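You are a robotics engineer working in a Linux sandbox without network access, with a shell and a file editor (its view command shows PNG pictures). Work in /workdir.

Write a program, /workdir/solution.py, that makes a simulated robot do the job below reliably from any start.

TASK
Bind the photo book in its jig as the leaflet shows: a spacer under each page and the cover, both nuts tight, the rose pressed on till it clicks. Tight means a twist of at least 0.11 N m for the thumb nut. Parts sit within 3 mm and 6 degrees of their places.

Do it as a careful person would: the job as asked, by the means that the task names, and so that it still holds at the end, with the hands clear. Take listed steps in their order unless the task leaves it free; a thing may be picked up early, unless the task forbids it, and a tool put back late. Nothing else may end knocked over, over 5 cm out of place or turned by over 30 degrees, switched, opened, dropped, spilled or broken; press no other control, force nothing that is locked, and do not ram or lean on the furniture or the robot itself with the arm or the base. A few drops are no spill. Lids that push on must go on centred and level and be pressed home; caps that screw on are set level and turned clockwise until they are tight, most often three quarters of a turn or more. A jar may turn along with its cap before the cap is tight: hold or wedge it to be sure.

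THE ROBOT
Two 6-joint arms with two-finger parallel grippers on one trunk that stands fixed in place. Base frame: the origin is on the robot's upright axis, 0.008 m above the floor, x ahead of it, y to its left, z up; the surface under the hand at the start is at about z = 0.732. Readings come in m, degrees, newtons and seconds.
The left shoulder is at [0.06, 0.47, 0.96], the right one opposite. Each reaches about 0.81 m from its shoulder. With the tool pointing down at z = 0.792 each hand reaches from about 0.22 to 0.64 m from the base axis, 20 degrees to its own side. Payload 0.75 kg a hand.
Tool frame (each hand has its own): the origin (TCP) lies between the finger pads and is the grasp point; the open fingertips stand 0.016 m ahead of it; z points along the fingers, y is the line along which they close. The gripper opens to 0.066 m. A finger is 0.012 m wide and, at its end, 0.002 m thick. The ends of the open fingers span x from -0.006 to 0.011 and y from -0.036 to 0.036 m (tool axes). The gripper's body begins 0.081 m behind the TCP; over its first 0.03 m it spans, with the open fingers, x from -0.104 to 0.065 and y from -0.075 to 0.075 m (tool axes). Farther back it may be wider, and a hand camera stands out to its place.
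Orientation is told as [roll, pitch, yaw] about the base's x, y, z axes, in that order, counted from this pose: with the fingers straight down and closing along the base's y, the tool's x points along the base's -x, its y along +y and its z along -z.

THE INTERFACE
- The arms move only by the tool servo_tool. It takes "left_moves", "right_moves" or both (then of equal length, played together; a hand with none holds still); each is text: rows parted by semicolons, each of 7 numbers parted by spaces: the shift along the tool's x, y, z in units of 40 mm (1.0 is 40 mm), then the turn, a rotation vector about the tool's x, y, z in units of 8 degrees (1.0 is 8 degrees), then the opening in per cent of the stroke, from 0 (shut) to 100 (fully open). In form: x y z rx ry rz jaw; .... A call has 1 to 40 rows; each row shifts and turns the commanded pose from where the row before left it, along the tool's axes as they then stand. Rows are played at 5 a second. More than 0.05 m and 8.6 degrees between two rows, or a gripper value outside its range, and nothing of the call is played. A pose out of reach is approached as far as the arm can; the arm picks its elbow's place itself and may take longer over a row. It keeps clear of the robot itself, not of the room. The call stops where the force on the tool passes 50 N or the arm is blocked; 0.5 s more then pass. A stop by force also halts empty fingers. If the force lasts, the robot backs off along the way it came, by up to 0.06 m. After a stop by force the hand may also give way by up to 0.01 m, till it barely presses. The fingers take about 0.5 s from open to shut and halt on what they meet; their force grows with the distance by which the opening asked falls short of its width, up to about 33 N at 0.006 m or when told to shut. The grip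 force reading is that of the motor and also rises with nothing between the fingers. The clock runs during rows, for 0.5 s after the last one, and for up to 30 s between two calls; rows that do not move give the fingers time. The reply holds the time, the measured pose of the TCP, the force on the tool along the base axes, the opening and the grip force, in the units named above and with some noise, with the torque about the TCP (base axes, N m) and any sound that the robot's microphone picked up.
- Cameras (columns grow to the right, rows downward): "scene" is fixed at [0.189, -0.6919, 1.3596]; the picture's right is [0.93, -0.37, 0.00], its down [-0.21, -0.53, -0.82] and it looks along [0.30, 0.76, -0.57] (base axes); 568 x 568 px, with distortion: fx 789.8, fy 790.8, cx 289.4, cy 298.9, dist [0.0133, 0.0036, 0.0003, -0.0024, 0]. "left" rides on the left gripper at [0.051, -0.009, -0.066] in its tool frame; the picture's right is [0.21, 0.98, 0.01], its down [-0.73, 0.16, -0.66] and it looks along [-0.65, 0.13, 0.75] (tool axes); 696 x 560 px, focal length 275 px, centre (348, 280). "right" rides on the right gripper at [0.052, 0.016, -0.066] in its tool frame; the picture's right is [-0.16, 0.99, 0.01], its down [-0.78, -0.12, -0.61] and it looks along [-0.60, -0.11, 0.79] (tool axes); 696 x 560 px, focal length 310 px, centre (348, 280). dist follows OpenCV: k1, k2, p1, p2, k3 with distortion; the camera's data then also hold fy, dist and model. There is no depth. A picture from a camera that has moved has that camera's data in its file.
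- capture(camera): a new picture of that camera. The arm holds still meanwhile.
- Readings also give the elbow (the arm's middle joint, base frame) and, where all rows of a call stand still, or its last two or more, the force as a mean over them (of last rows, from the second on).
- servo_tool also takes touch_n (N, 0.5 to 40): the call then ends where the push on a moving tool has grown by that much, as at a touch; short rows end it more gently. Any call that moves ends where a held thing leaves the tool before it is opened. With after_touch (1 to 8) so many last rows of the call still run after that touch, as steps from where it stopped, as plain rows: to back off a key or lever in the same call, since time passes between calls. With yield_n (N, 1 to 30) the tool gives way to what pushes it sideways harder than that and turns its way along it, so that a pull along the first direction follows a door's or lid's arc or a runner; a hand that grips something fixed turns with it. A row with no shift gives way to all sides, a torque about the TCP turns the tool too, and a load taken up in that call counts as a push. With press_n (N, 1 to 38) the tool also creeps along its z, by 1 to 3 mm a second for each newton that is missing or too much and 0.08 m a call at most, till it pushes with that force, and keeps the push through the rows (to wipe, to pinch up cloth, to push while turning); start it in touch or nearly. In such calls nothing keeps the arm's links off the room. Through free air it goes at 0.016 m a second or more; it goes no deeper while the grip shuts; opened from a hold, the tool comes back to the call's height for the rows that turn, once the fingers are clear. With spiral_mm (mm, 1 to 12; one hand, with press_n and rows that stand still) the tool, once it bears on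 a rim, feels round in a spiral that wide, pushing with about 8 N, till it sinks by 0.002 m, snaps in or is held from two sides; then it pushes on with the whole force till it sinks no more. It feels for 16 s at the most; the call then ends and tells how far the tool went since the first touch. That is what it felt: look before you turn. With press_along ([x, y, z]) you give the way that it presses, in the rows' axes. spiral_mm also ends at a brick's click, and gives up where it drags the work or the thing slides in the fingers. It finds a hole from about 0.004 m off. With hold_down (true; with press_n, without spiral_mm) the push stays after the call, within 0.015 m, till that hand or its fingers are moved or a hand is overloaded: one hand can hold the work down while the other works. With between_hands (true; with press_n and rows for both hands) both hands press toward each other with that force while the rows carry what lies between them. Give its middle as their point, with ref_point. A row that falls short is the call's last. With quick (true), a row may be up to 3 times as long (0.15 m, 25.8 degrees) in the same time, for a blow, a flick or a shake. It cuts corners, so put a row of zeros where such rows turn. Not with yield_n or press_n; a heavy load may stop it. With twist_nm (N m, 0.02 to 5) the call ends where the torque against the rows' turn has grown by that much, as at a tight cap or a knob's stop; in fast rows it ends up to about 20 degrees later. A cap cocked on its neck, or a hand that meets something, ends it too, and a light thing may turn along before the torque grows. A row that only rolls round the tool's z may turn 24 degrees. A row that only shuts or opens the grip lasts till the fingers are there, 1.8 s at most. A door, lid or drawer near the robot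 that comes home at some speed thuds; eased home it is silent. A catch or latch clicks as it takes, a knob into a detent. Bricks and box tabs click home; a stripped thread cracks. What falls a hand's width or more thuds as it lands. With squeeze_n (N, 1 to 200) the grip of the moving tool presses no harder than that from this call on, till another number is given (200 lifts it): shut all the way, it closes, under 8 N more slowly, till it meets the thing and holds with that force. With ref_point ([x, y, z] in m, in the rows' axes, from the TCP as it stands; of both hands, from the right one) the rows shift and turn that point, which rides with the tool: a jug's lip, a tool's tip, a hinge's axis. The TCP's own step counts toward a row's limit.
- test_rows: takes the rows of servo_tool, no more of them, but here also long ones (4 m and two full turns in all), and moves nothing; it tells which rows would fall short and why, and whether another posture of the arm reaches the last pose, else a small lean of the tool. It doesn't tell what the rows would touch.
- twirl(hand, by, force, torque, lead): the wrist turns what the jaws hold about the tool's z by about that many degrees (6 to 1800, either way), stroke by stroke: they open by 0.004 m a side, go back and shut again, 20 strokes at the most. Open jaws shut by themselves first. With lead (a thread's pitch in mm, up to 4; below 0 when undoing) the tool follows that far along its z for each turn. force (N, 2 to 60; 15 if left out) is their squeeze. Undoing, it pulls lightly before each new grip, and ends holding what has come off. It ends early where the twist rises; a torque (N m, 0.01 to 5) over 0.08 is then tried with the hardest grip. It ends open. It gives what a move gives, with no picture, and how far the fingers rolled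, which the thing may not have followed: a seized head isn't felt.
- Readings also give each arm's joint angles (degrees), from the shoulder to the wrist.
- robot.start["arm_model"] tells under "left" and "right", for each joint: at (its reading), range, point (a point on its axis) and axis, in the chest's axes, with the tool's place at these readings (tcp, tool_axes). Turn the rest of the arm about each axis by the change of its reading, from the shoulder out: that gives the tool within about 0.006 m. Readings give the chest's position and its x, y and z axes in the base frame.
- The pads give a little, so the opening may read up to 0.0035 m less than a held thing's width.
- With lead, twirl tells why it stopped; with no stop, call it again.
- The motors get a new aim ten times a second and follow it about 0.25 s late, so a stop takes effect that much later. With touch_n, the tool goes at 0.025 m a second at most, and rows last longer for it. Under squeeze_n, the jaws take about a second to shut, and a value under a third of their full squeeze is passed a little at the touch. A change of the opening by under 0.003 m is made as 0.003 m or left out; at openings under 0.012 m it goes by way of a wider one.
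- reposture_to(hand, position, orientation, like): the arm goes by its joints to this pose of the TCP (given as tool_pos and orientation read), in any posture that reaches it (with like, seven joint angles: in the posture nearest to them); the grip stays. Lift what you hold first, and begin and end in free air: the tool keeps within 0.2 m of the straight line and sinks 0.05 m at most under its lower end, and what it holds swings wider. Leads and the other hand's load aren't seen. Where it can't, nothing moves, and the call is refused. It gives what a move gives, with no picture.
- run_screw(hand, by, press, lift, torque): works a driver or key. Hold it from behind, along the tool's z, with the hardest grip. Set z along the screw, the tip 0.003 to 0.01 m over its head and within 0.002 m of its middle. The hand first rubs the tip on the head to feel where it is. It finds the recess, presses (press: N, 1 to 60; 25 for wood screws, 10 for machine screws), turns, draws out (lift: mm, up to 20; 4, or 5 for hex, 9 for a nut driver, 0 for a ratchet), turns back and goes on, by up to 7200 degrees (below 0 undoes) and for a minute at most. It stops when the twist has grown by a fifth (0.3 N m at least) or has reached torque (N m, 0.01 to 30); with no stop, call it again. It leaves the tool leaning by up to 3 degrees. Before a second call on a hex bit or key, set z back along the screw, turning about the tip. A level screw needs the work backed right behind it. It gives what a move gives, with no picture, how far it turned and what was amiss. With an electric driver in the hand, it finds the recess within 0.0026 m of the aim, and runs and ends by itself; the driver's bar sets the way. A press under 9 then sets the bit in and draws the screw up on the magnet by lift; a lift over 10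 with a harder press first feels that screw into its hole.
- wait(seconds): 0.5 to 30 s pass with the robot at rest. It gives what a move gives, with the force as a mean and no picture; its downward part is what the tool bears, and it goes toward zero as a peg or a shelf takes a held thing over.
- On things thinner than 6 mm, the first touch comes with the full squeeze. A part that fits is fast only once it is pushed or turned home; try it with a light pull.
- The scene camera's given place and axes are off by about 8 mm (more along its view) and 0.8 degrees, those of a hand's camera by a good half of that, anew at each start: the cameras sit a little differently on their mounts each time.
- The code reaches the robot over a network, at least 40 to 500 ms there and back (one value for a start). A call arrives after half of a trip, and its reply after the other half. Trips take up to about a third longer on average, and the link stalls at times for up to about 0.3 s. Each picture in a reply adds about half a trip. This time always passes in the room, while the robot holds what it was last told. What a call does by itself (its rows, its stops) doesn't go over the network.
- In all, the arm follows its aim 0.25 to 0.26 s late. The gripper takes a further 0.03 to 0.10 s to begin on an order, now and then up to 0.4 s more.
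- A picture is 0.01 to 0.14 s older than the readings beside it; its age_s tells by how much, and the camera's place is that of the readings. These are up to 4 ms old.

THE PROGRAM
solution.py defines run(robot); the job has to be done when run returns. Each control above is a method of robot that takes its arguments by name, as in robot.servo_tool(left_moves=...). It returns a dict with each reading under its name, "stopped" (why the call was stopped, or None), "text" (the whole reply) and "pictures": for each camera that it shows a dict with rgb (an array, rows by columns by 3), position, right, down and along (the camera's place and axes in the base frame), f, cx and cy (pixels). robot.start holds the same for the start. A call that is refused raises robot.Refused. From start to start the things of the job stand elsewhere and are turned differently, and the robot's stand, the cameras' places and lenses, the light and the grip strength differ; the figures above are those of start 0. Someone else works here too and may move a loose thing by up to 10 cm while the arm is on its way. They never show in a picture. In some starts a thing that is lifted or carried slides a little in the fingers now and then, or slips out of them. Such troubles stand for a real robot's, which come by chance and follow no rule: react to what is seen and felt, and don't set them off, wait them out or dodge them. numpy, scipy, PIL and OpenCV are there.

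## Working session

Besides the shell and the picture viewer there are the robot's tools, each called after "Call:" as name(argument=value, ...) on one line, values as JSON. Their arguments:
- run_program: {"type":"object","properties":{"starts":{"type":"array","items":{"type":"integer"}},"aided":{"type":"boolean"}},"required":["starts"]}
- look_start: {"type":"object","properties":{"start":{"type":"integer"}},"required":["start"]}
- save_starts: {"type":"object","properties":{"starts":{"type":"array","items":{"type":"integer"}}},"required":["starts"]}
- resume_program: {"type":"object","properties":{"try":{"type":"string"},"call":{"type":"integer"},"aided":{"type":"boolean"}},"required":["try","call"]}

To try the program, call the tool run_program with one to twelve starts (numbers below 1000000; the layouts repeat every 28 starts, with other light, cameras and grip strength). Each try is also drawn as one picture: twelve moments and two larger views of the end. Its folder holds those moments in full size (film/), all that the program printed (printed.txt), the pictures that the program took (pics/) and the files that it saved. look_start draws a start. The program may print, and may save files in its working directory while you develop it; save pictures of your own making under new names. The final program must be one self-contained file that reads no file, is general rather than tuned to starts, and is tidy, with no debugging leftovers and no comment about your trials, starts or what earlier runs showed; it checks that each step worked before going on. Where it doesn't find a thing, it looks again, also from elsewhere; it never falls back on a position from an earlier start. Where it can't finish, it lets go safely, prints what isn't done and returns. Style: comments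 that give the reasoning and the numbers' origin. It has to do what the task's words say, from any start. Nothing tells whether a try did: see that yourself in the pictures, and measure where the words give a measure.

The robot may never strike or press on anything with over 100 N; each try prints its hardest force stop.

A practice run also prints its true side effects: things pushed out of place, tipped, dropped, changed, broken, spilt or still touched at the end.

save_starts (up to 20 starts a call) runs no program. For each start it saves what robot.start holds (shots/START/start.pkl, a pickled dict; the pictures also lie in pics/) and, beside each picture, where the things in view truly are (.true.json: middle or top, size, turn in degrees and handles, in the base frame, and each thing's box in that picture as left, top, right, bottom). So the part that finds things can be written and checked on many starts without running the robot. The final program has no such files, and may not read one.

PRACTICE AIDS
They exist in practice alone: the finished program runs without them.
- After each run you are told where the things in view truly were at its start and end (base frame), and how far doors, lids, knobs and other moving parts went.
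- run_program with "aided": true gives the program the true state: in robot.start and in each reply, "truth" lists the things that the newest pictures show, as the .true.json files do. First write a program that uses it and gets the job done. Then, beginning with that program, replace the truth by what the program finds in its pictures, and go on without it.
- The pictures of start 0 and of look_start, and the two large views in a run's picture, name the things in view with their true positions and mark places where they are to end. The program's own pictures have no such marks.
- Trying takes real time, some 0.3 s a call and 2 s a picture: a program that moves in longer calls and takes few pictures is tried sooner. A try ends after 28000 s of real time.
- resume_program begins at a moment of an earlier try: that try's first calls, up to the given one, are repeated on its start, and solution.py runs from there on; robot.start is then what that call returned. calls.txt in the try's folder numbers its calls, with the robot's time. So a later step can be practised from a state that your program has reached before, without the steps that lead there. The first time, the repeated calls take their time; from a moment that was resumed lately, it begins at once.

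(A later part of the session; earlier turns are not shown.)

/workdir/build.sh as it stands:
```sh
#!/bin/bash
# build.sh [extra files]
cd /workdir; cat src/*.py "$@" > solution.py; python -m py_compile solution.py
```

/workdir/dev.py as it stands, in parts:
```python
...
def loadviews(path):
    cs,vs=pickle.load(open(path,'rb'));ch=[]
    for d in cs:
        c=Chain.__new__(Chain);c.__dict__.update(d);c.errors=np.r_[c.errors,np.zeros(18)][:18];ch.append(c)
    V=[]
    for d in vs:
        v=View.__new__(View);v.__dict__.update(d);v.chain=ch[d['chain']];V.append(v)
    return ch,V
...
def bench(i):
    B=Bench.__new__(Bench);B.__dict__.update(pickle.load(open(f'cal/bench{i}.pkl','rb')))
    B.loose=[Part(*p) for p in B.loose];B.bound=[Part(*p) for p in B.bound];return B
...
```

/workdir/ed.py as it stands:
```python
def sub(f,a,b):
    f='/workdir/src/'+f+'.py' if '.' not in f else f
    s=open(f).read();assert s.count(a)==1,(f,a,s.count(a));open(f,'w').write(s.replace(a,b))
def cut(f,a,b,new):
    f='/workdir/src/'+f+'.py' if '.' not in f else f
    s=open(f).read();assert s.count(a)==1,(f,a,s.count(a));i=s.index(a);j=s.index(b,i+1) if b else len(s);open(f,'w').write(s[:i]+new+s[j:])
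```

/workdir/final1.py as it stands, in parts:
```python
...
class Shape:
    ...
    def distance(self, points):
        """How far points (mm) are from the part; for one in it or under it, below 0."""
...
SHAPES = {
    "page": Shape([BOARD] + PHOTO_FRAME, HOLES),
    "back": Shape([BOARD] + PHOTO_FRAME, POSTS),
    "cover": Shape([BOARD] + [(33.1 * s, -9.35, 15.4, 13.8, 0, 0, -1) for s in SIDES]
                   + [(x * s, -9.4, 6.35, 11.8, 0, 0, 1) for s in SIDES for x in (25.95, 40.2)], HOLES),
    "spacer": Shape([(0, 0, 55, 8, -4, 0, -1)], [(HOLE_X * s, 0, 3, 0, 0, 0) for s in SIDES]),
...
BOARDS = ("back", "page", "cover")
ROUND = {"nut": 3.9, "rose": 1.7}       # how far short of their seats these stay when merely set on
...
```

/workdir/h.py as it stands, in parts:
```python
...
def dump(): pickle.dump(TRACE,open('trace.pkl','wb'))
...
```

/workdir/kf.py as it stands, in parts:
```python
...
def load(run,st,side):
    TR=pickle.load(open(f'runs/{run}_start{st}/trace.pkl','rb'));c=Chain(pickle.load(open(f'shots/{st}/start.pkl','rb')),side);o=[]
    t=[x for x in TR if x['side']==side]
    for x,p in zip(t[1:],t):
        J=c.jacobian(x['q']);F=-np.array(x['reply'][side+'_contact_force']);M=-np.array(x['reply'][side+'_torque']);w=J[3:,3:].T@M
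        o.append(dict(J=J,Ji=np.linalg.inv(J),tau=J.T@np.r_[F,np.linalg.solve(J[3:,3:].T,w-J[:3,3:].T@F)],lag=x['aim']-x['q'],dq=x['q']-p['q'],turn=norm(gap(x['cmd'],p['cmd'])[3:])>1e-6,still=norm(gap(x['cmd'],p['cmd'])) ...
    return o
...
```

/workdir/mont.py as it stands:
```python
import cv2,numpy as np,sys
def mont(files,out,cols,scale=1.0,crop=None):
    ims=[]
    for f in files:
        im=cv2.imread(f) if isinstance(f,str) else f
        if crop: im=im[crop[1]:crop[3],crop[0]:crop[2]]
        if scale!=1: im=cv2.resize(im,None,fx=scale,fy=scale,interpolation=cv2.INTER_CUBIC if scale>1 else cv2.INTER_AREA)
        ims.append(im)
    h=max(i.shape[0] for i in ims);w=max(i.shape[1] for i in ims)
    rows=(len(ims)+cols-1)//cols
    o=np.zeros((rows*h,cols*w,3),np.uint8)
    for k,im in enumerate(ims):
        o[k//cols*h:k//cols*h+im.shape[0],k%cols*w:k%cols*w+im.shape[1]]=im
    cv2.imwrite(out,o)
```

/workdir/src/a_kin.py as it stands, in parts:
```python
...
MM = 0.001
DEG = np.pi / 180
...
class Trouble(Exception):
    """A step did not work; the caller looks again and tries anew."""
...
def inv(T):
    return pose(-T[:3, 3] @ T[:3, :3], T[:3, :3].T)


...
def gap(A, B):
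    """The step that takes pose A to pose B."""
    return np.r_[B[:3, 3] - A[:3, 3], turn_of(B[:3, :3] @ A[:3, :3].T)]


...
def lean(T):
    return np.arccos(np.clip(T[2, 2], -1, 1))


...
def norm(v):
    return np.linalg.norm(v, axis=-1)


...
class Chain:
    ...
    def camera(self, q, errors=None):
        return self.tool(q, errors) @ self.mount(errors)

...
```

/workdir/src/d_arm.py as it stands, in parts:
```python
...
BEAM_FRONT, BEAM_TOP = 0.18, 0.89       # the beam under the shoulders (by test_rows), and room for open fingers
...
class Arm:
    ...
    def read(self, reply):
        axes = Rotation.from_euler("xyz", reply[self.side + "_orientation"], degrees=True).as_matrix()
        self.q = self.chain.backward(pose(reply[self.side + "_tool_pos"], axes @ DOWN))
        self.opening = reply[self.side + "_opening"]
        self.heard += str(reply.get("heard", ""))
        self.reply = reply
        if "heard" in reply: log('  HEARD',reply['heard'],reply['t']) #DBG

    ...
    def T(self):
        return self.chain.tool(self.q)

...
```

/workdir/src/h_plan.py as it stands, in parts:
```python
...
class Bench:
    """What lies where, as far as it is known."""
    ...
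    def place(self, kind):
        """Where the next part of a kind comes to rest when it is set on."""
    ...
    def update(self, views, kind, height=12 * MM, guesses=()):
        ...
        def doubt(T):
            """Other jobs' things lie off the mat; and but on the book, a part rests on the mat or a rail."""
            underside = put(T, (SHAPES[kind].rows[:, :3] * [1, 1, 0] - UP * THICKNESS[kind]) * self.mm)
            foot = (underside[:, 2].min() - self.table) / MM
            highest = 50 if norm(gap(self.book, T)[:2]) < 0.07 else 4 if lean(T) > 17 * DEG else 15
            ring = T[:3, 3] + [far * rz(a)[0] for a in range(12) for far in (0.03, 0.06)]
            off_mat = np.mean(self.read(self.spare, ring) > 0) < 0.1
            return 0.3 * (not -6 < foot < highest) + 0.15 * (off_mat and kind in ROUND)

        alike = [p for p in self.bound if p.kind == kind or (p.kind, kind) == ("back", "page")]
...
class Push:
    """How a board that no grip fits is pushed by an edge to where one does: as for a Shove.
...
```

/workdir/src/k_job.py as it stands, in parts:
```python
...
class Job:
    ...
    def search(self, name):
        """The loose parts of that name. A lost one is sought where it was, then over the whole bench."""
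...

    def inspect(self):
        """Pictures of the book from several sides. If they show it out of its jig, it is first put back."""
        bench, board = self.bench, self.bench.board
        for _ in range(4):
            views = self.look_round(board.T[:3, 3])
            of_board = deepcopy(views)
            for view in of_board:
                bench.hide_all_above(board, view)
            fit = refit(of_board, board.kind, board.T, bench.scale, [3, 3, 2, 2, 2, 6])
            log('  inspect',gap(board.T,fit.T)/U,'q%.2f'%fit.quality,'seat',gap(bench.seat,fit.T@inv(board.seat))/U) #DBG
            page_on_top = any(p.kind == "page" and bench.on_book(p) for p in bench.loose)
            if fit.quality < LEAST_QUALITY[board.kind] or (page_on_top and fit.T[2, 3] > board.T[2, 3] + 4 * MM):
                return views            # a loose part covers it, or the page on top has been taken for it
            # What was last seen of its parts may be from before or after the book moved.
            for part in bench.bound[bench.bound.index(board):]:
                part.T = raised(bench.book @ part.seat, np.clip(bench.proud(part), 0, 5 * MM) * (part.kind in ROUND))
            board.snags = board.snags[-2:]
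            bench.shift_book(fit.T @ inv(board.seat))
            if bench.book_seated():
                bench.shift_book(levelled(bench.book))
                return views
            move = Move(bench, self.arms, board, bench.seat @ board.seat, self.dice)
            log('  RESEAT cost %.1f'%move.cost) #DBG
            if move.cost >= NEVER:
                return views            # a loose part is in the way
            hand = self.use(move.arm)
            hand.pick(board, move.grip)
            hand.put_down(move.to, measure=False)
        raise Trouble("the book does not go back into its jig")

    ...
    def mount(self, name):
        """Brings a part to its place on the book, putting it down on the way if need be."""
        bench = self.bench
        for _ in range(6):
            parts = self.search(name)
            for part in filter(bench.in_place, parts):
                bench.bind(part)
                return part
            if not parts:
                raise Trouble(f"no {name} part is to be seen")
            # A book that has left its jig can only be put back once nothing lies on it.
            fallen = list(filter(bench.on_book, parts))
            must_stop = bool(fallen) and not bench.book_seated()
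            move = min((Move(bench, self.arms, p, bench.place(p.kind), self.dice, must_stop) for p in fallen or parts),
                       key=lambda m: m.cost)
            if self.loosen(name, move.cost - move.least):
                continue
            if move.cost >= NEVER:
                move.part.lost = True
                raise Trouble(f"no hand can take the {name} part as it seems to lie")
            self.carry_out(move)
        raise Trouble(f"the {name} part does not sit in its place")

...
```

```bash
cd /workdir && head -20 runs/057_start41/log.txt | cut -c1-150; cat dev.py | head -30; ls runs/057_start41
```

```text
  0 bench [414.12 -42.42 742.08] -86.2 scale 0.972 13
  0     yellow [ 300.13 -270.54  753.03] 116 0
  0     green [ 386.9  -244.23  752.7 ] 95 0
  0     pink [220.79 188.23 751.76] -99 1
  0     blue [299.13 177.63 751.65] 85 0
  0     cover [388.22 161.74 751.72] 68 0
  0     spacer [320.56 176.78 746.41] 86 64
  0     spacer [253.97 -90.71 752.25] -180 11
  0     spacer [265.61  -8.52 753.17] 10 0
  0     spacer [263.61 -54.45 753.22] 165 0
  0     spacer [264.55  43.94 753.07] 171 0
  0     nut [ 525.84 -125.14  750.83] 0 0
  0     nut [513.43   8.98 750.83] 0 0
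  0     rose [ 349.88 -107.44  754.72] 0 0
  0 leaflet (0, 1, 2, 3) 0.117 0.027 0.19
  4 shove pink left cost 107.1 False [220.33 188.02 752.29] [37.56 -5.76  0.  ] tilt 40
  4       home 1 [ 0.36  0.43 -0.43 -0.07 -0.01 -0.21]
  4       home 2 [ 1.51 -0.25  0.26  0.59  0.35 -0.3 ]
  4       nohome 0 [ 0.22 -0.39  0.89  0.4   0.1  -0.3 ]
import glob,pickle,time,sys,os,json
for _f in sorted(glob.glob('/workdir/src/*.py')): exec(compile(open(_f).read(),_f,'exec'))
from mont import mont
np.set_printoptions(suppress=True,linewidth=200,precision=2)
def show(e): return f'dq {e[:6]/DEG} m {e[6:9]/MM} {e[9:12]/DEG} sag {e[12:15]/DEG} sh {e[15:]/MM}'
def load5():
    st=pickle.load(open('shots/0/start.pkl','rb'));ch={s:Chain(st,s) for s in('right','left')}
    A=pickle.load(open('runs/005_start0/log.pkl','rb'))
    return ch,[View(ch[l[1]],l[3]['pictures'][l[1]],l[2][l[1]+'_opening']) for l in A if l[0]=='cap'],[l[1] for l in A if l[0]=='other']
def flat(v,T,lo,hi,res=.125*MM,z=0,grid=10,gamma=1):
    g=level_grid(np.array(lo)*MM,np.array(hi)*MM,res,z*MM).transpose(1,0,2)
    o=np.ascontiguousarray((255*(sample(v.rgb,v.pixels(put(T,g)),cv2.INTER_CUBIC)[...,::-1]/255)**gamma).astype(np.uint8))
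    if grid:
        for x in range(-200,200,grid):
            for y in range(-200,200,grid):
                p=(int(round((x-lo[0])*MM/res)),int(round((y-lo[1])*MM/res)));cv2.drawMarker(o,p,(255,0,0) if x*y else (0,0,255),0,7)
    return o
def plot(series,out,w=1100,h=170):
    ims=[]
    for name,Y,rng in series:
        im=np.full((h,w,3),255,np.uint8);Y=np.array(Y).reshape(len(Y),-1)
        cv2.line(im,(0,h//2),(w,h//2),(200,200,200));cv2.line(im,(0,0),(w,0),(0,0,0))
        for k in range(Y.shape[1]):
            p=np.c_[np.linspace(5,w-5,len(Y)),h/2-Y[:,k]/rng*h/2].astype(np.int32);col=[(0,0,255),(0,160,0),(255,0,0),(0,0,0),(200,0,200),(0,180,180)][k]
            cv2.polylines(im,[p],False,col,1,cv2.LINE_AA)
            for x in p: cv2.circle(im,tuple(int(i) for i in x),2,col,-1)
        cv2.putText(im,f'{name} +-{rng}',(5,15),0,.5,(0,0,0));ims.append(im)
    cv2.imwrite(out,np.vstack(ims))
def loadviews(path):
    cs,vs=pickle.load(open(path,'rb'));ch=[]
calls.txt
film
film.png
log.txt
pics
printed.txt
s000.jpg
s000.pkl
s001.jpg
s001.pkl
s002.jpg
s002.pkl
s003.jpg
s003.pkl
s004.jpg
s004.pkl
solution.py
trace.pkl
views.pkl
```

```bash
cd /workdir && python - <<'E'
from ed import *
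sub('h_plan','''            return 0.3 * (not -6 < foot < highest) + 0.15 * (off_mat and kind in ROUND)
''','''            # The shadow under a board's edge looks like a spacer.
            shadow = kind == "spacer" and any(SHAPES[p.kind].distance((inv(p.T) @ T)[:3, 3] / self.mm) < 0
                                              for p in self.loose if p.kind in BOARDS and p.T[2, 3] > T[2, 3])
            return 0.3 * (shadow or not -6 < foot < highest) + 0.15 * (off_mat and kind in ROUND)
''')
sub('k_job','''                move.part.lost = True
                raise Trouble(f"no hand''','''                self.recheck(move.part.T[:3, 3])
                raise Trouble(f"no hand''')
sub('k_job','''    def inspect(self):''','''    def recheck(self, spot):
        """Seeks anew every loose part that is near enough to a spot to bar a grip there."""
        near = [p for p in self.bench.loose if norm(p.T[:3, 3] - spot) < 0.09]
        for part in near:
            part.lost = True
        for name in sorted({p.name for p in near}):
            self.search(name)

    def inspect(self):''')
E
sed -n 30,45p dev.py; grep -n "def find" -A48 src/g_seek.py | grep -v DBG | cut -c1-130 | tail -52
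```

```text
    cs,vs=pickle.load(open(path,'rb'));ch=[]
    for d in cs:
        c=Chain.__new__(Chain);c.__dict__.update(d);c.errors=np.r_[c.errors,np.zeros(18)][:18];ch.append(c)
    V=[]
    for d in vs:
        v=View.__new__(View);v.__dict__.update(d);v.chain=ch[d['chain']];V.append(v)
    return ch,V
def crops(V,p,half=.08,size=300,n=10,draw=None):
    o=[]
    p=np.array(p,float)
    for v in sorted([v for v in V if v.sees(v.pixels(p[None]))[0]],key=lambda v:norm(v.T[:3,3]-p))[:n]:
        c=v.pixels(p);r=half*v.f/put(inv(v.T),p)[2];s=size/2/r
        M=np.array([[s,0,size/2-s*c[0]],[0,s,size/2-s*c[1]]]);im=cv2.warpAffine(v.rgb[...,::-1],M,(size,size),flags=cv2.INTER_CUBIC)
        for P in (draw or []):
            for x in v.pixels(P)@M[:,:2].T+M[:,2]: cv2.circle(im,tuple((x*8).round().astype(int).tolist()),6,(0,255,0),-1,cv2.LINE_AA,3)
        o.append(im)
103:def find(views, kind, scale, z, count, doubt, guesses=(), scale_doubt=1e-4):
104-    """Named fits of up to count parts of a kind that lie about at height z, or near a guessed pose.
105-
106-    doubt(T) is what an unlikely pose takes off a fit's quality.
107-    """
108-    turns = [0] if kind in ROUND else np.arange(0, 180, 3) if kind == "spacer" else np.arange(0, 360, 4)
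109-    starts = [(T[:3, 3] + UP, T) for T in guesses]
110-    starts += sightings(views, SHAPES[kind], scale, z, np.array(turns) * DEG)[:120]
111-    rolls = [0, 55, -55] if kind == "spacer" else [0]           # a strip may lean on its long edge
112-    spread = np.array([3 * MM, 2 * MM, 2 * MM, (20 if kind == "spacer" else 4) * DEG, 4 * DEG, 2 * DEG])
113-    fits = []
114-    for roll, (eye, T) in product(rolls, starts):
115-        sure = [f for f in fits if f.merit > 0.08]
116-        if len(sure) >= count:
117-            break
118-        ray = (T[:3, 3] - eye) / norm(T[:3, 3] - eye)
119-        near = nearest(views, T)
120-        if len(near) < 2 or any(norm(np.cross(f.T[:3, 3] - eye, ray)) < 8 * MM for f in sure):
121-            continue
122-        T = settle(near, SHAPES[kind], T @ pose(R=rx(roll * DEG)), scale, spread, ray * 7 * MM)
123-        fit = Fit(near, SHAPES[kind], T, scale, [5 * MM] * 3 + [6 * DEG] * 3 + [scale_doubt], (2, 1.5, 1, 0.7))
124-        fit.name = name_by_colour(kind, *tint(near, kind, fit.T, scale))
125-        if kind == "rose":
126-            fit.T = Blossom(near, levelled(fit.T), scale, 3 * spread).T
127-        fit.merit = fit.quality - LEAST_QUALITY[kind] - doubt(fit.T)
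128-        rivals = [f for f in fits if overlap(kind, f.T, fit.T)]
129-        if fit.name and fit.merit > max([0] + [f.merit for f in rivals]):
130-            fits = [f for f in fits if f not in rivals] + [fit]
131-    return sorted(fits, key=lambda f: -f.merit)[:count]
132-
133-
134-class Blossom:
135-    """The rose's place near T, from the middle of its red patch: the petals' edges would mislead a Fit."""
136-
137-    def __init__(self, views, T, scale, spread):
138-        step, radius, middle = 0.25 * MM, PETALS * MM * scale, put(T, UP * PETALS_Z * MM * scale)
139-        grid = put(T, level_grid([-0.025] * 2, [0.025] * 2, step, PETALS_Z * MM * scale))
140-        H, g, self.quality = T[:3, :3] @ np.diag((step / spread[:3]) ** 2) @ T[:3, :3].T, np.zeros(3), 0
141-        for view in views:
142-            pixels = view.pixels(grid)
143-            r, green, b = np.moveaxis(sample(view.rgb, pixels) + 8.0, -1, 0)
144-            seen = view.sees(pixels)
145-            red = seen & (r > 1.6 * green) & (r > 1.5 * b) & (green - b < 0.35 * (r - green))    # wood is yellower
146-            patches, count = ndimage.label(ndimage.binary_fill_holes(red))
147-            if count == 0:
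148-                continue
149-            red = disc = patches == 1 + np.bincount(patches.ravel())[1:].argmax()
150-            for _ in range(30):         # what the fingers hide is taken to be as the disc has it
151-                centre = grid[red | (disc & ~seen)].mean(0)
```

```bash
cd /workdir && cat > x4.py <<'E'
exec(open('dev.py').read())
for f in sorted(glob.glob('runs/05*/views.pkl')):
    ch,V=loadviews(f)
    for v in V:
        T=v.T;v.place(gap(v.chain.camera(v.q),T))
    B=Bench(V[:20],np.array([[.4,0,.75]]))
    print(f,len(B.loose),[(p.T[:3,3]/MM).round().astype(int).tolist()+[int(lean(p.T)/DEG)] for p in B.loose if p.kind=='spacer'],flush=True)
E
timeout 550 python x4.py
```

```text
runs/056_start716085/views.pkl 13 [[255, -143, 748, 64], [254, -91, 753, 10], [264, 44, 754, 0], [264, -55, 754, 0], [266, -9, 754, 0]]
runs/057_start125/views.pkl 13 [[254, -143, 748, 64], [253, -91, 753, 10], [263, -55, 754, 0], [265, -9, 754, 0], [264, 44, 754, 0]]
runs/057_start13/views.pkl 13 [[255, -143, 747, 63], [254, -91, 752, 10], [265, -9, 753, 0], [264, 43, 753, 0], [264, -55, 753, 0]]
runs/057_start153/views.pkl 13 [[255, -143, 748, 64], [254, -91, 753, 10], [265, -8, 754, 0], [264, 44, 754, 0], [264, -54, 754, 0]]
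runs/057_start41/views.pkl 12 [[254, -91, 752, 10], [264, -54, 753, 0], [266, -9, 753, 0], [265, 44, 753, 0]]
runs/057_start69/views.pkl 13 [[254, -143, 748, 64], [254, -91, 752, 10], [264, -55, 753, 0], [264, 44, 753, 0], [266, -9, 753, 0]]
```

```bash
cd /workdir && cat > x5.py <<'E'

_run=run
def run(robot):
    global BEAM_FRONT
    mine=pickle.load(open('/workdir/ids.pkl','rb')).get(tuple(robot.start['pictures']['scene']['position']))
    print('variant',mine)
    if mine==125: Push.BEHIND=18*MM;BEAM_FRONT=0.173
    if mine==153: BEAM_FRONT=0.19
    _run(robot)
E
python - <<'E'
import json,pickle
pickle.dump({tuple(json.load(open(f'/workdir/runs/057_start{s}/pics/000_scene.json'))['position']):s for s in (13,41,69,125,153)},open('/workdir/ids.pkl','wb'))
print(pickle.load(open('/workdir/ids.pkl','rb')))
E
./build.sh h.py x5.py; df -h /workdir | tail -1
```

```text
{(0.1673, -0.699, 1.4019): 13, (-0.3773, -0.8782, 2.0728): 41, (0.2076, -0.7301, 1.3662): 69, (0.0925, -0.7317, 1.3249): 125, (0.1954, -0.6374, 1.4814): 153}
/dev/vda        252G   13G   69G  16% /
```

Call:
run_program(starts=[716085,41,125,153], aided=true)

```text
start 716085: the program ran to its end; ended at 2343 s after 1050 calls; force stops 0; side effects: none; picture: runs/060_start716085/film.png
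truly, at the start (base frame, m): spacer strip middle [0.264, 0.041, 0.752], turned -9.0 degrees; book page middle [0.222, 0.186, 0.752], turned -99.0 degrees; spacer strip middle [0.265, -0.011, 0.752], turned 9.0 degrees; book page middle [0.3, 0.174, 0.752], turned 84.0 degrees; spacer strip middle [0.262, -0.057, 0.752], turned -16.0 degrees; book page middle [0.297, -0.274, 0.753], turned 115.0 degrees; spacer strip middle [0.252, -0.093, 0.75], turned 0.0 degrees; book page middle [0.384, -0.248, 0.753], turned 95.0 degrees; spacer strip middle [0.253, -0.144, 0.747], turned -1.0 degrees; book cover middle [0.389, 0.158, 0.753], turned 67.0 degrees; thumb nut middle [0.513, 0.004, 0.745], turned -11.0 degrees; thumb nut middle [0.524, -0.131, 0.745], turned 80.0 degrees; rose button middle [0.348, -0.111, 0.747], turned -11.0 degrees; board rest middle [0.303, 0.173, 0.744], turned -103.0 degrees; board rest middle [0.283, -0.027, 0.744], turned 1.0 degrees; dress form middle [0.291, 0.308, 0.755], turned -72.0 degrees
truly, at the end (base frame, m): spacer strip middle [0.432, -0.045, 0.764], turned -87.0 degrees; book page middle [0.413, -0.047, 0.749], turned -86.0 degrees; spacer strip middle [0.432, -0.046, 0.75], turned -87.0 degrees; book page middle [0.412, -0.047, 0.756], turned -87.0 degrees; spacer strip middle [0.432, -0.045, 0.757], turned -87.0 degrees; book page middle [0.412, -0.046, 0.762], turned -87.0 degrees; book page middle [0.413, -0.047, 0.769], turned -86.0 degrees; spacer strip middle [0.432, -0.045, 0.77], turned -86.0 degrees; book cover middle [0.413, -0.046, 0.776], turned -86.0 degrees; thumb nut middle [0.43, -0.011, 0.781], turned -118.0 degrees; thumb nut middle [0.434, -0.081, 0.781], turned -169.0 degrees; rose button middle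 [0.405, -0.047, 0.783], turned -116.0 degrees; chimney middle [0.334, 0.391, 0.754], turned -59.0 degrees; shop counter middle [0.257, 0.377, 0.756], turned -64.0 degrees; pink mailer left front ear middle [0.262, -0.415, 0.74], turned to -0.0 degrees (shut 90.0, open 0.0); shop base middle [0.317, 0.519, 0.746], turned -94.0 degrees
truly, parts that move: pink mailer left inner wall turns from 90 (shut) to 0 (open) degrees: -0 at the start, -0 to -0 on the way, -0 at the end; pink mailer left front ear turns from 90 (shut) to 0 (open) degrees: -0 at the start, -0 to -0 on the way, -0 at the end; pink mailer left outer wall turns from 90 (shut) to 0 (open) degrees: -0 at the start, -0 to -0 on the way, -0 at the end; pink mailer left wall top turns from 90 (shut) to 0 (open) degrees: -0 at the start, -0 to -0 on the way, -0 at the end
variant None
Looking again, since the right arm stopped short: stopped in row 31 (right hand): the held thing left the tool; the commanded pose is now the measured one.
The book is bound, the rose has clicked, and both nuts are tight.

start 41: the program ran to its end; ended at 2437 s after 1105 calls; force stops 1, the hardest at 50 N; side effects: none; picture: runs/060_start41/film.png
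truly, at the start (base frame, m): spacer strip middle [0.264, 0.041, 0.752], turned -10.0 degrees; book page middle [0.222, 0.186, 0.752], turned -99.0 degrees; spacer strip middle [0.265, -0.011, 0.752], turned 9.0 degrees; book page middle [0.3, 0.174, 0.752], turned 84.0 degrees; spacer strip middle [0.262, -0.057, 0.752], turned -16.0 degrees; book page middle [0.296, -0.274, 0.753], turned 115.0 degrees; spacer strip middle [0.252, -0.093, 0.75], turned 0.0 degrees; book page middle [0.384, -0.248, 0.753], turned 95.0 degrees; spacer strip middle [0.253, -0.144, 0.747], turned -1.0 degrees; book cover middle [0.389, 0.157, 0.753], turned 67.0 degrees; thumb nut middle [0.513, 0.003, 0.745], turned -11.0 degrees; thumb nut middle [0.524, -0.131, 0.745], turned 80.0 degrees; rose button middle [0.348, -0.111, 0.747], turned -11.0 degrees; board rest middle [0.283, -0.027, 0.744], turned 1.0 degrees; book back board middle [0.413, -0.047, 0.762], turned -87.0 degrees; board rest middle [0.342, -0.26, 0.744], turned -80.0 degrees
truly, at the end (base frame, m): book page middle [0.412, -0.046, 0.749], turned -88.0 degrees; book page middle [0.412, -0.046, 0.756], turned -87.0 degrees; book page middle [0.412, -0.047, 0.762], turned -87.0 degrees; book page middle [0.412, -0.046, 0.769], turned -87.0 degrees; book cover middle [0.413, -0.047, 0.776], turned -87.0 degrees; thumb nut middle [0.43, -0.011, 0.781], turned -118.0 degrees; thumb nut middle [0.434, -0.081, 0.781], turned -163.0 degrees; rose button middle [0.405, -0.047, 0.783], turned -95.0 degrees; chimney middle [0.334, 0.391, 0.754], turned -59.0 degrees; shop counter middle [0.257, 0.377, 0.756], turned -64.0 degrees; shop base middle [0.318, 0.519, 0.746], turned -94.0 degrees; pink mailer left front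 ear middle [0.262, -0.415, 0.74], turned to -0.0 degrees (shut 90.0, open 0.0); pink mailer left outer wall middle [0.341, -0.417, 0.74], turned to -0.0 degrees (shut 90.0, open 0.0); pink mailer middle [0.321, -0.524, 0.74], turned -100.0 degrees; pink mailer front wall middle [0.243, -0.51, 0.74], turned to 0.0 degrees (shut 90.0, open 0.0); rose pot middle [0.401, 0.381, 0.754], turned -139.0 degrees
truly, parts that move: pink mailer left inner wall turns from 90 (shut) to 0 (open) degrees: -0 at the start, -0 to -0 on the way, -0 at the end; pink mailer left front ear turns from 90 (shut) to 0 (open) degrees: -0 at the start, -0 to -0 on the way, -0 at the end; pink mailer left outer wall turns from 90 (shut) to 0 (open) degrees: -0 at the start, -0 to -0 on the way, -0 at the end; pink mailer left wall top turns from 90 (shut) to 0 (open) degrees: -0 at the start, -0 to -0 on the way, -0 at the end; pink mailer front wall turns from 90 (shut) to 0 (open) degrees: 0 at the start, 0 to 0 on the way, 0 at the end
variant 41
Looking again, since no hand can take the spacer part as it seems to lie.
Looking again, since the right arm stopped short: stopped in row 1 (right hand): the force on the tool passed its limit at 50 N (the readings are from after the stop); the commanded pose is now the measured one.
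Looking again, since the part is no longer where it was.
The book is bound, the rose has clicked, and both nuts are tight.

start 125: the program ran to its end; ended at 1379 s after 633 calls; force stops 0; side effects: none; picture: runs/060_start125/film.png
truly, at the start (base frame, m): spacer strip middle [0.264, 0.041, 0.752], turned -10.0 degrees; book page middle [0.222, 0.186, 0.752], turned -99.0 degrees; spacer strip middle [0.265, -0.011, 0.752], turned 9.0 degrees; book page middle [0.3, 0.174, 0.752], turned 84.0 degrees; spacer strip middle [0.262, -0.057, 0.752], turned -16.0 degrees; book page middle [0.296, -0.274, 0.753], turned 115.0 degrees; spacer strip middle [0.252, -0.093, 0.75], turned 0.0 degrees; book page middle [0.384, -0.248, 0.753], turned 95.0 degrees; spacer strip middle [0.253, -0.144, 0.747], turned -1.0 degrees; book cover middle [0.389, 0.157, 0.753], turned 67.0 degrees; thumb nut middle [0.513, 0.003, 0.745], turned -11.0 degrees; thumb nut middle [0.524, -0.131, 0.745], turned 80.0 degrees; rose button middle [0.348, -0.111, 0.747], turned -11.0 degrees; board rest middle [0.283, -0.027, 0.744], turned 1.0 degrees; book back board middle [0.413, -0.047, 0.762], turned -87.0 degrees; board rest middle [0.342, -0.26, 0.744], turned -80.0 degrees
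truly, at the end (base frame, m): spacer strip middle [0.432, -0.045, 0.744], turned -87.0 degrees; book page middle [0.227, 0.179, 0.752], turned -98.0 degrees; spacer strip middle [0.265, -0.012, 0.752], turned 9.0 degrees; book page middle [0.499, 0.084, 0.742], turned -121.0 degrees; spacer strip middle [0.367, -0.05, 0.745], turned -65.0 degrees; book page middle [0.296, -0.274, 0.753], turned 115.0 degrees; spacer strip middle [0.252, -0.093, 0.75], turned 0.0 degrees; book page middle [0.384, -0.248, 0.753], turned 95.0 degrees; spacer strip middle [0.253, -0.144, 0.747], turned -1.0 degrees; book cover middle [0.394, 0.153, 0.753], turned 68.0 degrees; rose button middle [0.348, -0.111, 0.747], turned -11.0 degrees; chimney middle [0.334, 0.391, 0.754], turned -59.0 degrees; shop counter middle [0.257, 0.377, 0.756], turned -64.0 degrees; pink mailer left front ear middle [0.262, -0.415, 0.74], turned to -0.0 degrees (shut 90.0, open 0.0); pink mailer left outer wall middle [0.341, -0.417, 0.74], turned to -0.0 degrees (shut 90.0, open 0.0); shop base middle [0.318, 0.519, 0.746], turned -94.0 degrees
truly, parts that move: pink mailer left inner wall turns from 90 (shut) to 0 (open) degrees: -0 at the start, -0 to -0 on the way, -0 at the end; pink mailer left front ear turns from 90 (shut) to 0 (open) degrees: -0 at the start, -0 to -0 on the way, -0 at the end; pink mailer left outer wall turns from 90 (shut) to 0 (open) degrees: -0 at the start, -0 to -0 on the way, -0 at the end
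variant 125
Looking again, since the right arm stopped short: stopped in row 12 (right hand): the held thing left the tool; the commanded pose is now the measured one.
Looking again, since the left arm stopped short: the arm would meet the robot's body.
Looking again, since the fingers did not get down beside the part.
Looking again, since the fingers did not get down beside the part.
Looking again, since the fingers did not get down beside the part.
Looking again, since the left arm stopped short: the arm would meet the robot's body.
Looking again, since the pink part does not sit in its place.
Looking again, since the pink part does not sit in its place.
Not done: pink, spacer, blue, spacer, yellow, spacer, green, spacer, cover, nut, nut, rose (7 tries at it failed).

start 153: the program ran to its end; ended at 1888 s after 1062 calls; force stops 0; side effects: none; picture: runs/060_start153/film.png
truly, at the start (base frame, m): spacer strip middle [0.264, 0.041, 0.752], turned -9.0 degrees; spacer strip middle [0.265, -0.011, 0.752], turned 9.0 degrees; book page middle [0.3, 0.174, 0.752], turned 84.0 degrees; spacer strip middle [0.262, -0.057, 0.752], turned -16.0 degrees; book page middle [0.297, -0.274, 0.753], turned 115.0 degrees; spacer strip middle [0.252, -0.093, 0.75], turned 0.0 degrees; book page middle [0.384, -0.248, 0.753], turned 95.0 degrees; spacer strip middle [0.253, -0.144, 0.747], turned -1.0 degrees; book cover middle [0.389, 0.158, 0.753], turned 67.0 degrees; thumb nut middle [0.513, 0.004, 0.745], turned -11.0 degrees; thumb nut middle [0.524, -0.131, 0.745], turned 80.0 degrees; rose button middle [0.348, -0.111, 0.747], turned -11.0 degrees; board rest middle [0.283, -0.027, 0.744], turned 1.0 degrees; book back board middle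 [0.413, -0.047, 0.762], turned -87.0 degrees; board rest middle [0.303, 0.173, 0.744], turned -103.0 degrees; rose pot middle [0.34, 0.318, 0.754], turned -83.0 degrees
truly, at the end (base frame, m): book page middle [0.412, -0.048, 0.749], turned -87.0 degrees; book page middle [0.412, -0.047, 0.756], turned -87.0 degrees; spacer strip middle [0.431, -0.046, 0.757], turned -87.0 degrees; book page middle [0.412, -0.047, 0.762], turned -87.0 degrees; spacer strip middle [0.432, -0.046, 0.764], turned -87.0 degrees; book page middle [0.412, -0.047, 0.769], turned -87.0 degrees; spacer strip middle [0.431, -0.046, 0.77], turned -87.0 degrees; book cover middle [0.412, -0.047, 0.776], turned -87.0 degrees; thumb nut middle [0.43, -0.011, 0.781], turned -112.0 degrees; thumb nut middle [0.434, -0.081, 0.781], turned -155.0 degrees; rose button middle [0.405, -0.048, 0.783], turned -96.0 degrees; chimney middle [0.334, 0.391, 0.754], turned -59.0 degrees; shop counter middle [0.257, 0.377, 0.756], turned -64.0 degrees; pink mailer left front ear middle [0.262, -0.415, 0.74], turned to -0.0 degrees (shut 90.0, open 0.0); pink mailer left outer wall middle [0.341, -0.417, 0.74], turned to -0.0 degrees (shut 90.0, open 0.0); shop base middle [0.317, 0.519, 0.746], turned -94.0 degrees
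truly, parts that move: pink mailer left inner wall turns from 90 (shut) to 0 (open) degrees: -0 at the start, -0 to -0 on the way, -0 at the end; pink mailer left front ear turns from 90 (shut) to 0 (open) degrees: -0 at the start, -0 to -0 on the way, -0 at the end; pink mailer left outer wall turns from 90 (shut) to 0 (open) degrees: -0 at the start, -0 to -0 on the way, -0 at the end; pink mailer left wall top turns from 90 (shut) to 0 (open) degrees: -0 at the start, -0 to -0 on the way, -0 at the end
variant 153
Looking again, since the fingers did not get down to the part.
Looking again, since the fingers did not get down to the part.
The book is bound, the rose has clicked, and both nuts are tight.
```

```bash
cd /workdir; for s in 716085 41 125 153; do echo == $s; grep -E "shove|TROUBLE|ALSO| (pink|blue) (left|right)|twist " runs/060_start$s/log.txt | cut -c1-150; done; echo; grep -B14 -A4 "passed its limit" runs/060_start41/log.txt | cut -c1-150; echo; grep -m1 -A12 "shove pink" runs/060_start716085/log.txt | cut -c1-120
```

```text
== 716085
 12 blue left cost 12.0 STOP [298.54 177.56 753.19] tilt 20 u 14 t 236.8
 21 shove pink left cost 78.0 False False 0 yaw -179 [220.12 188.12 753.23] [43.49 -6.67  0.  ] tilt 40
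 25 pink left cost 17.7  [256.41 180.17 753.04] tilt 35 u -38 t 354.1
 43 blue left cost 0.0  [469.85  99.78 743.96] tilt 20 u -14 t 421.9
 65   TROUBLE mount the right arm stopped short: stopped in row 31 (right hand): the held thing left the tool; the commanded pose is now the measured 
104 shove spacer right cost 26.7 True 0 0 yaw -177 [ 254.84 -144.52  748.39] [  0.73 -13.98  -0.  ] tilt 0
112 shove spacer right cost 50.7 True 0 0 yaw 175 [ 256.3  -157.68  747.75] [ 1.27 13.94 -0.  ] tilt 0
120 shove spacer right cost 26.7 True 0 0 yaw 179 [ 257.23 -140.47  747.44] [ 0.19 14.   -0.  ] tilt 0
128 shove spacer right cost 26.7 True 0 0 yaw -176 [ 257.47 -125.02  746.6 ] [-0.91 13.97  0.  ] tilt 0
177   twist 0.138 proud 0.00
205   twist 0.139 proud 0.13
== 41
 12 blue left cost 12.0 STOP [297.94 177.56 753.01] tilt 20 u 14 t 228.0
 21 shove pink left cost 80.1 False False 0 yaw -179 [219.83 188.17 753.2 ] [43.49 -6.69  0.  ] tilt 40
 25 pink left cost 22.0  [253.17 180.37 752.89] tilt 35 u -38 t 345.4
 43 blue left cost 0.0  [479.99 139.52 743.01] tilt 20 u -14 t 400.2
 93   TROUBLE mount no hand can take the spacer part as it seems to lie
 97 shove spacer right cost 26.7 True 0 0 yaw 180 [ 254.26 -139.84  748.34] [ -0.1 -14.   -0. ] tilt 0
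 97   TROUBLE mount the right arm stopped short: stopped in row 1 (right hand): the force on the tool passed its limit at 50 N (the readings are from 
105 shove spacer right cost 26.7 True 0 0 yaw 180 [ 253.68 -138.69  747.97] [ -0.11 -14.    -0.  ] tilt 0
154   twist 0.144 proud -1.02
180   twist 0.136 proud -1.01
182   TROUBLE mount the part is no longer where it was
== 125
  4   TROUBLE mount the right arm stopped short: stopped in row 12 (right hand): the held thing left the tool; the commanded pose is now the measured 
 29 blue left cost 12.0 STOP [298.76 176.98 752.72] tilt 20 u -14 t 348.3
 38 shove pink left cost 77.1 False False 0 yaw -179 [220.62 187.55 752.65] [43.47 -6.79  0.  ] tilt 40
 38   TROUBLE mount the left arm stopped short: the arm would meet the robot's body
 46 shove pink left cost 141.8 False True 0 yaw 171 [220.52 187.62 752.48] [39.53 -6.13  0.  ] tilt 35
 50 pink left cost 151.2 STOP [220.96 187.35 752.95] tilt 27 u -45 t 508.8
 52   TROUBLE mount the fingers did not get down beside the part
 52 pink left cost 151.7 STOP [221.02 187.32 752.37] tilt 27 u -45 t 535.5
 54   TROUBLE mount the fingers did not get down beside the part
 54 pink left cost 156.1 STOP [221.44 185.79 752.53] tilt 27 u -45 t 558.9
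 56   TROUBLE mount the fingers did not get down beside the part
 60 shove pink left cost 144.3 False False 0 yaw 177 [222.72 182.91 752.89] [43.62 -5.8   0.  ] tilt 40
 60   TROUBLE mount the left arm stopped short: the arm would meet the robot's body
 68 shove pink left cost 196.6 False True 0 yaw 172 [222.68 182.87 752.67] [39.65 -5.3   0.  ] tilt 35
 76 shove pink left cost 220.9 False True 0 yaw 172 [222.84 182.59 752.79] [39.66 -5.24  0.  ] tilt 35
 84 shove pink left cost 243.9 False True 0 yaw 172 [223.12 182.41 752.65] [39.66 -5.22  0.  ] tilt 35
 92 shove pink left cost 268.6 False True 0 yaw 173 [223.25 182.29 752.38] [39.66 -5.17  0.  ] tilt 35
100 shove pink left cost 291.8 False True 0 yaw 173 [223.5  182.24 752.76] [39.67 -5.15  0.  ] tilt 35
108 shove pink left cost 315.4 False True 0 yaw 173 [223.86 181.98 752.45] [39.67 -5.09  0.  ] tilt 35
108   TROUBLE mount the pink part does not sit in its place
116 shove pink left cost 339.3 False True 0 yaw 173 [224.26 181.67 752.66] [39.69 -4.93  0.  ] tilt 35
124 shove pink left cost 362.0 False True 0 yaw 173 [224.86 181.57 752.34] [39.69 -4.96  0.  ] tilt 35
132 shove pink left cost 385.7 False True 0 yaw 173 [225.25 181.36 752.61] [39.7  -4.92  0.  ] tilt 35
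140 shove pink left cost 409.8 False True 0 yaw 173 [225.19 181.33 752.79] [39.69 -4.94  0.  ] tilt 35
148 shove pink left cost 434.3 False True 0 yaw 173 [225.44 181.14 752.68] [39.71 -4.83  0.  ] tilt 35
156 shove pink left cost 458.1 False True 0 yaw 173 [225.65 181.07 752.84] [39.71 -4.78  0.  ] tilt 35
156   TROUBLE mount the pink part does not sit in its place
== 153
 12 blue left cost 12.0 STOP [298.66 177.14 752.22] tilt 20 u -14 t 209.2
 21 shove pink left cost 132.2 False True 0 yaw 171 [220.23 187.69 752.  ] [39.53 -6.11  0.  ] tilt 40
 29 shove pink left cost 152.3 False True 0 yaw 176 [223.4  186.42 751.85] [39.55 -5.99  0.  ] tilt 35
 37 shove pink left cost 137.4 False False 0 yaw -178 [227.98 184.85 752.02] [43.55 -6.27  0.  ] tilt 40
 41 pink left cost 23.2  [265.85 178.45 752.34] tilt 35 u -38 t 419.6
 59 blue left cost 0.0  [500.21 149.41 742.32] tilt 20 u -14 t 467.0
109 shove spacer right cost 26.7 True 0 0 yaw 180 [ 254.18 -143.08  747.84] [ -0.08 -14.    -0.  ] tilt 0
109   TROUBLE mount the fingers did not get down to the part
117 shove spacer right cost 50.7 True 0 0 yaw 180 [ 254.28 -142.71  747.49] [ -0.05 -14.    -0.  ] tilt 0
117   TROUBLE mount the fingers did not get down to the part
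125 shove spacer right cost 74.7 True 0 0 yaw 180 [ 254.03 -142.65  748.  ] [ -0.09 -14.    -0.  ] tilt 0
174   twist 0.113 proud 0.64
200   twist 0.148 proud 0.51

 85       home 1 [-0.06 -0.32 -0.14 -0.34  0.21  0.25]
 85       in [ 0.38 -0.32 -1.63  0.19 -0.34  0.15]
 85       in [-0.61 -0.92 -4.87 -0.13  0.03  0.08]
 85     hold [ 0.01  0.01  0.02 -0.04 -0.    0.01] q0.85 op54.9
 86     book [0. 0. 0. 0. 0. 0.] q0.00
 87       lower [ 0.25 -0.    0.05  0.03 -0.25  0.29]
 87     see green [ 0.03  0.55  0.42  0.18  0.18 -0.5 ] z28.24 q0.77
 88     book [0. 0. 0. 0. 0. 0.] q0.00
 89 SAVED at08 call 400 t 772.4
 93   TROUBLE mount no hand can take the spacer part as it seems to lie
 97 shove spacer right cost 26.7 True 0 0 yaw 180 [ 254.26 -139.84  748.34] [ -0.1 -14.   -0. ] tilt 0
 97       home 1 [ 0.42 -0.14  0.34 -0.19 -0.13  0.15]
 97       home 1 [ 0.95  0.57  1.52  0.4  -0.54  0.14]
 97       nohome 0 [ 0.26 -0.23  1.61 -0.2  -0.13  0.14]
 97   TROUBLE mount the right arm stopped short: stopped in row 1 (right hand): the force on the tool passed its limit at 50 N (the readings are from 
105 shove spacer right cost 26.7 True 0 0 yaw 180 [ 253.68 -138.69  747.97] [ -0.11 -14.    -0.  ] tilt 0
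105       home 1 [ 0.05  0.57  0.55 -0.09 -0.32  0.09]
105       home 1 [-0.43 -0.02 -0.14 -0.29 -0.22  0.09]
105       nohome 3 [ 0.69  0.58  2.13  0.   -0.43  0.08]

 21 shove pink left cost 78.0 False False 0 yaw -179 [220.12 188.12 753.23] [43.49 -6.67  0.  ] tilt 40
 21       home 1 [ 0.55  0.46  0.32  0.02 -0.13  0.12]
 21       home 1 [ 0.57  0.21 -0.93 -0.2  -0.27  0.21]
 21       home 1 [-0.35  0.58  0.1  -0.38 -0.11  0.02]
 21       home 1 [-0.58 -1.12  0.54 -0.5  -0.11 -0.53]
 21       home 1 [-1.3  -1.13  0.21 -0.54 -0.01 -0.64]
 21       nohome 0 [-0.39 -0.95  1.16  0.13 -0.   -0.03]
 21       nohome 0 [-1.42 -0.66  1.92 -0.69  0.1  -0.9 ]
 21       nohome 2 [-1.02 -1.49  2.16 -0.34  0.04 -0.53]
 21       nohome 0 [-1.94 -1.31  1.84 -0.46  0.15 -0.68]
 25 pink left cost 17.7  [256.41 180.17 753.04] tilt 35 u -38 t 354.1
 25     book [ 0.01  0.06  0.17  0.01 -0.   -0.04] q0.93
 25     posts [-0.03  0.29  0.07] q0.83 1.57
```

```bash
cd /workdir && python - <<'E'
import pickle,numpy as np,cv2
T=pickle.load(open('runs/060_start41/trace.pkl','rb'))
i=[k for k,t in enumerate(T) if t['reply']['stopped']][0]
for t in T[i-4:i+3]:
    r=t['reply'];print(t['n'],r['t'],r['right_tool_pos'],r['right_contact_force'],r['right_opening'],r['right_grip_force'],r['stopped'] and 'STOP')
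ims=[]
for s,ks in ((41,(95,103,110)),(716085,(102,110,118)),(716085,(126,133,134))):
    ims.append(np.hstack([cv2.resize(cv2.imread(f'runs/060_start{s}/s{k:03d}.jpg')[60:520,220:860],(480,345)) for k in ks]))
cv2.imwrite('v/sh.png',np.vstack(ims))
E
```

```text
2 958.9 [0.3005, -0.1477, 0.7594] [-2.4, -5.3, 7.5] 0.0235 0.0 None
2 960.1 [0.3005, -0.1477, 0.7594] [-3.3, -5.3, 8.0] 0.0235 0.0 None
2 961.3 [0.3005, -0.1477, 0.7594] [-2.7, -4.8, 7.3] 0.0237 0.1 None
2 962.4 [0.3006, -0.1473, 0.7595] [-9.0, -11.6, 7.4] 0.0232 0.0 None
1 963.5 [0.3023, -0.1455, 0.762] [2.5, 3.4, 0.6] 0.0027 33.1 STOP
1 965.5 [0.3022, -0.1457, 0.7621] [-0.8, -1.0, 0.3] 0.0094 0.0 None
12 968.7 [0.3002, -0.1482, 0.8102] [1.5, 1.1, -8.4] 0.0094 0.1 None
```

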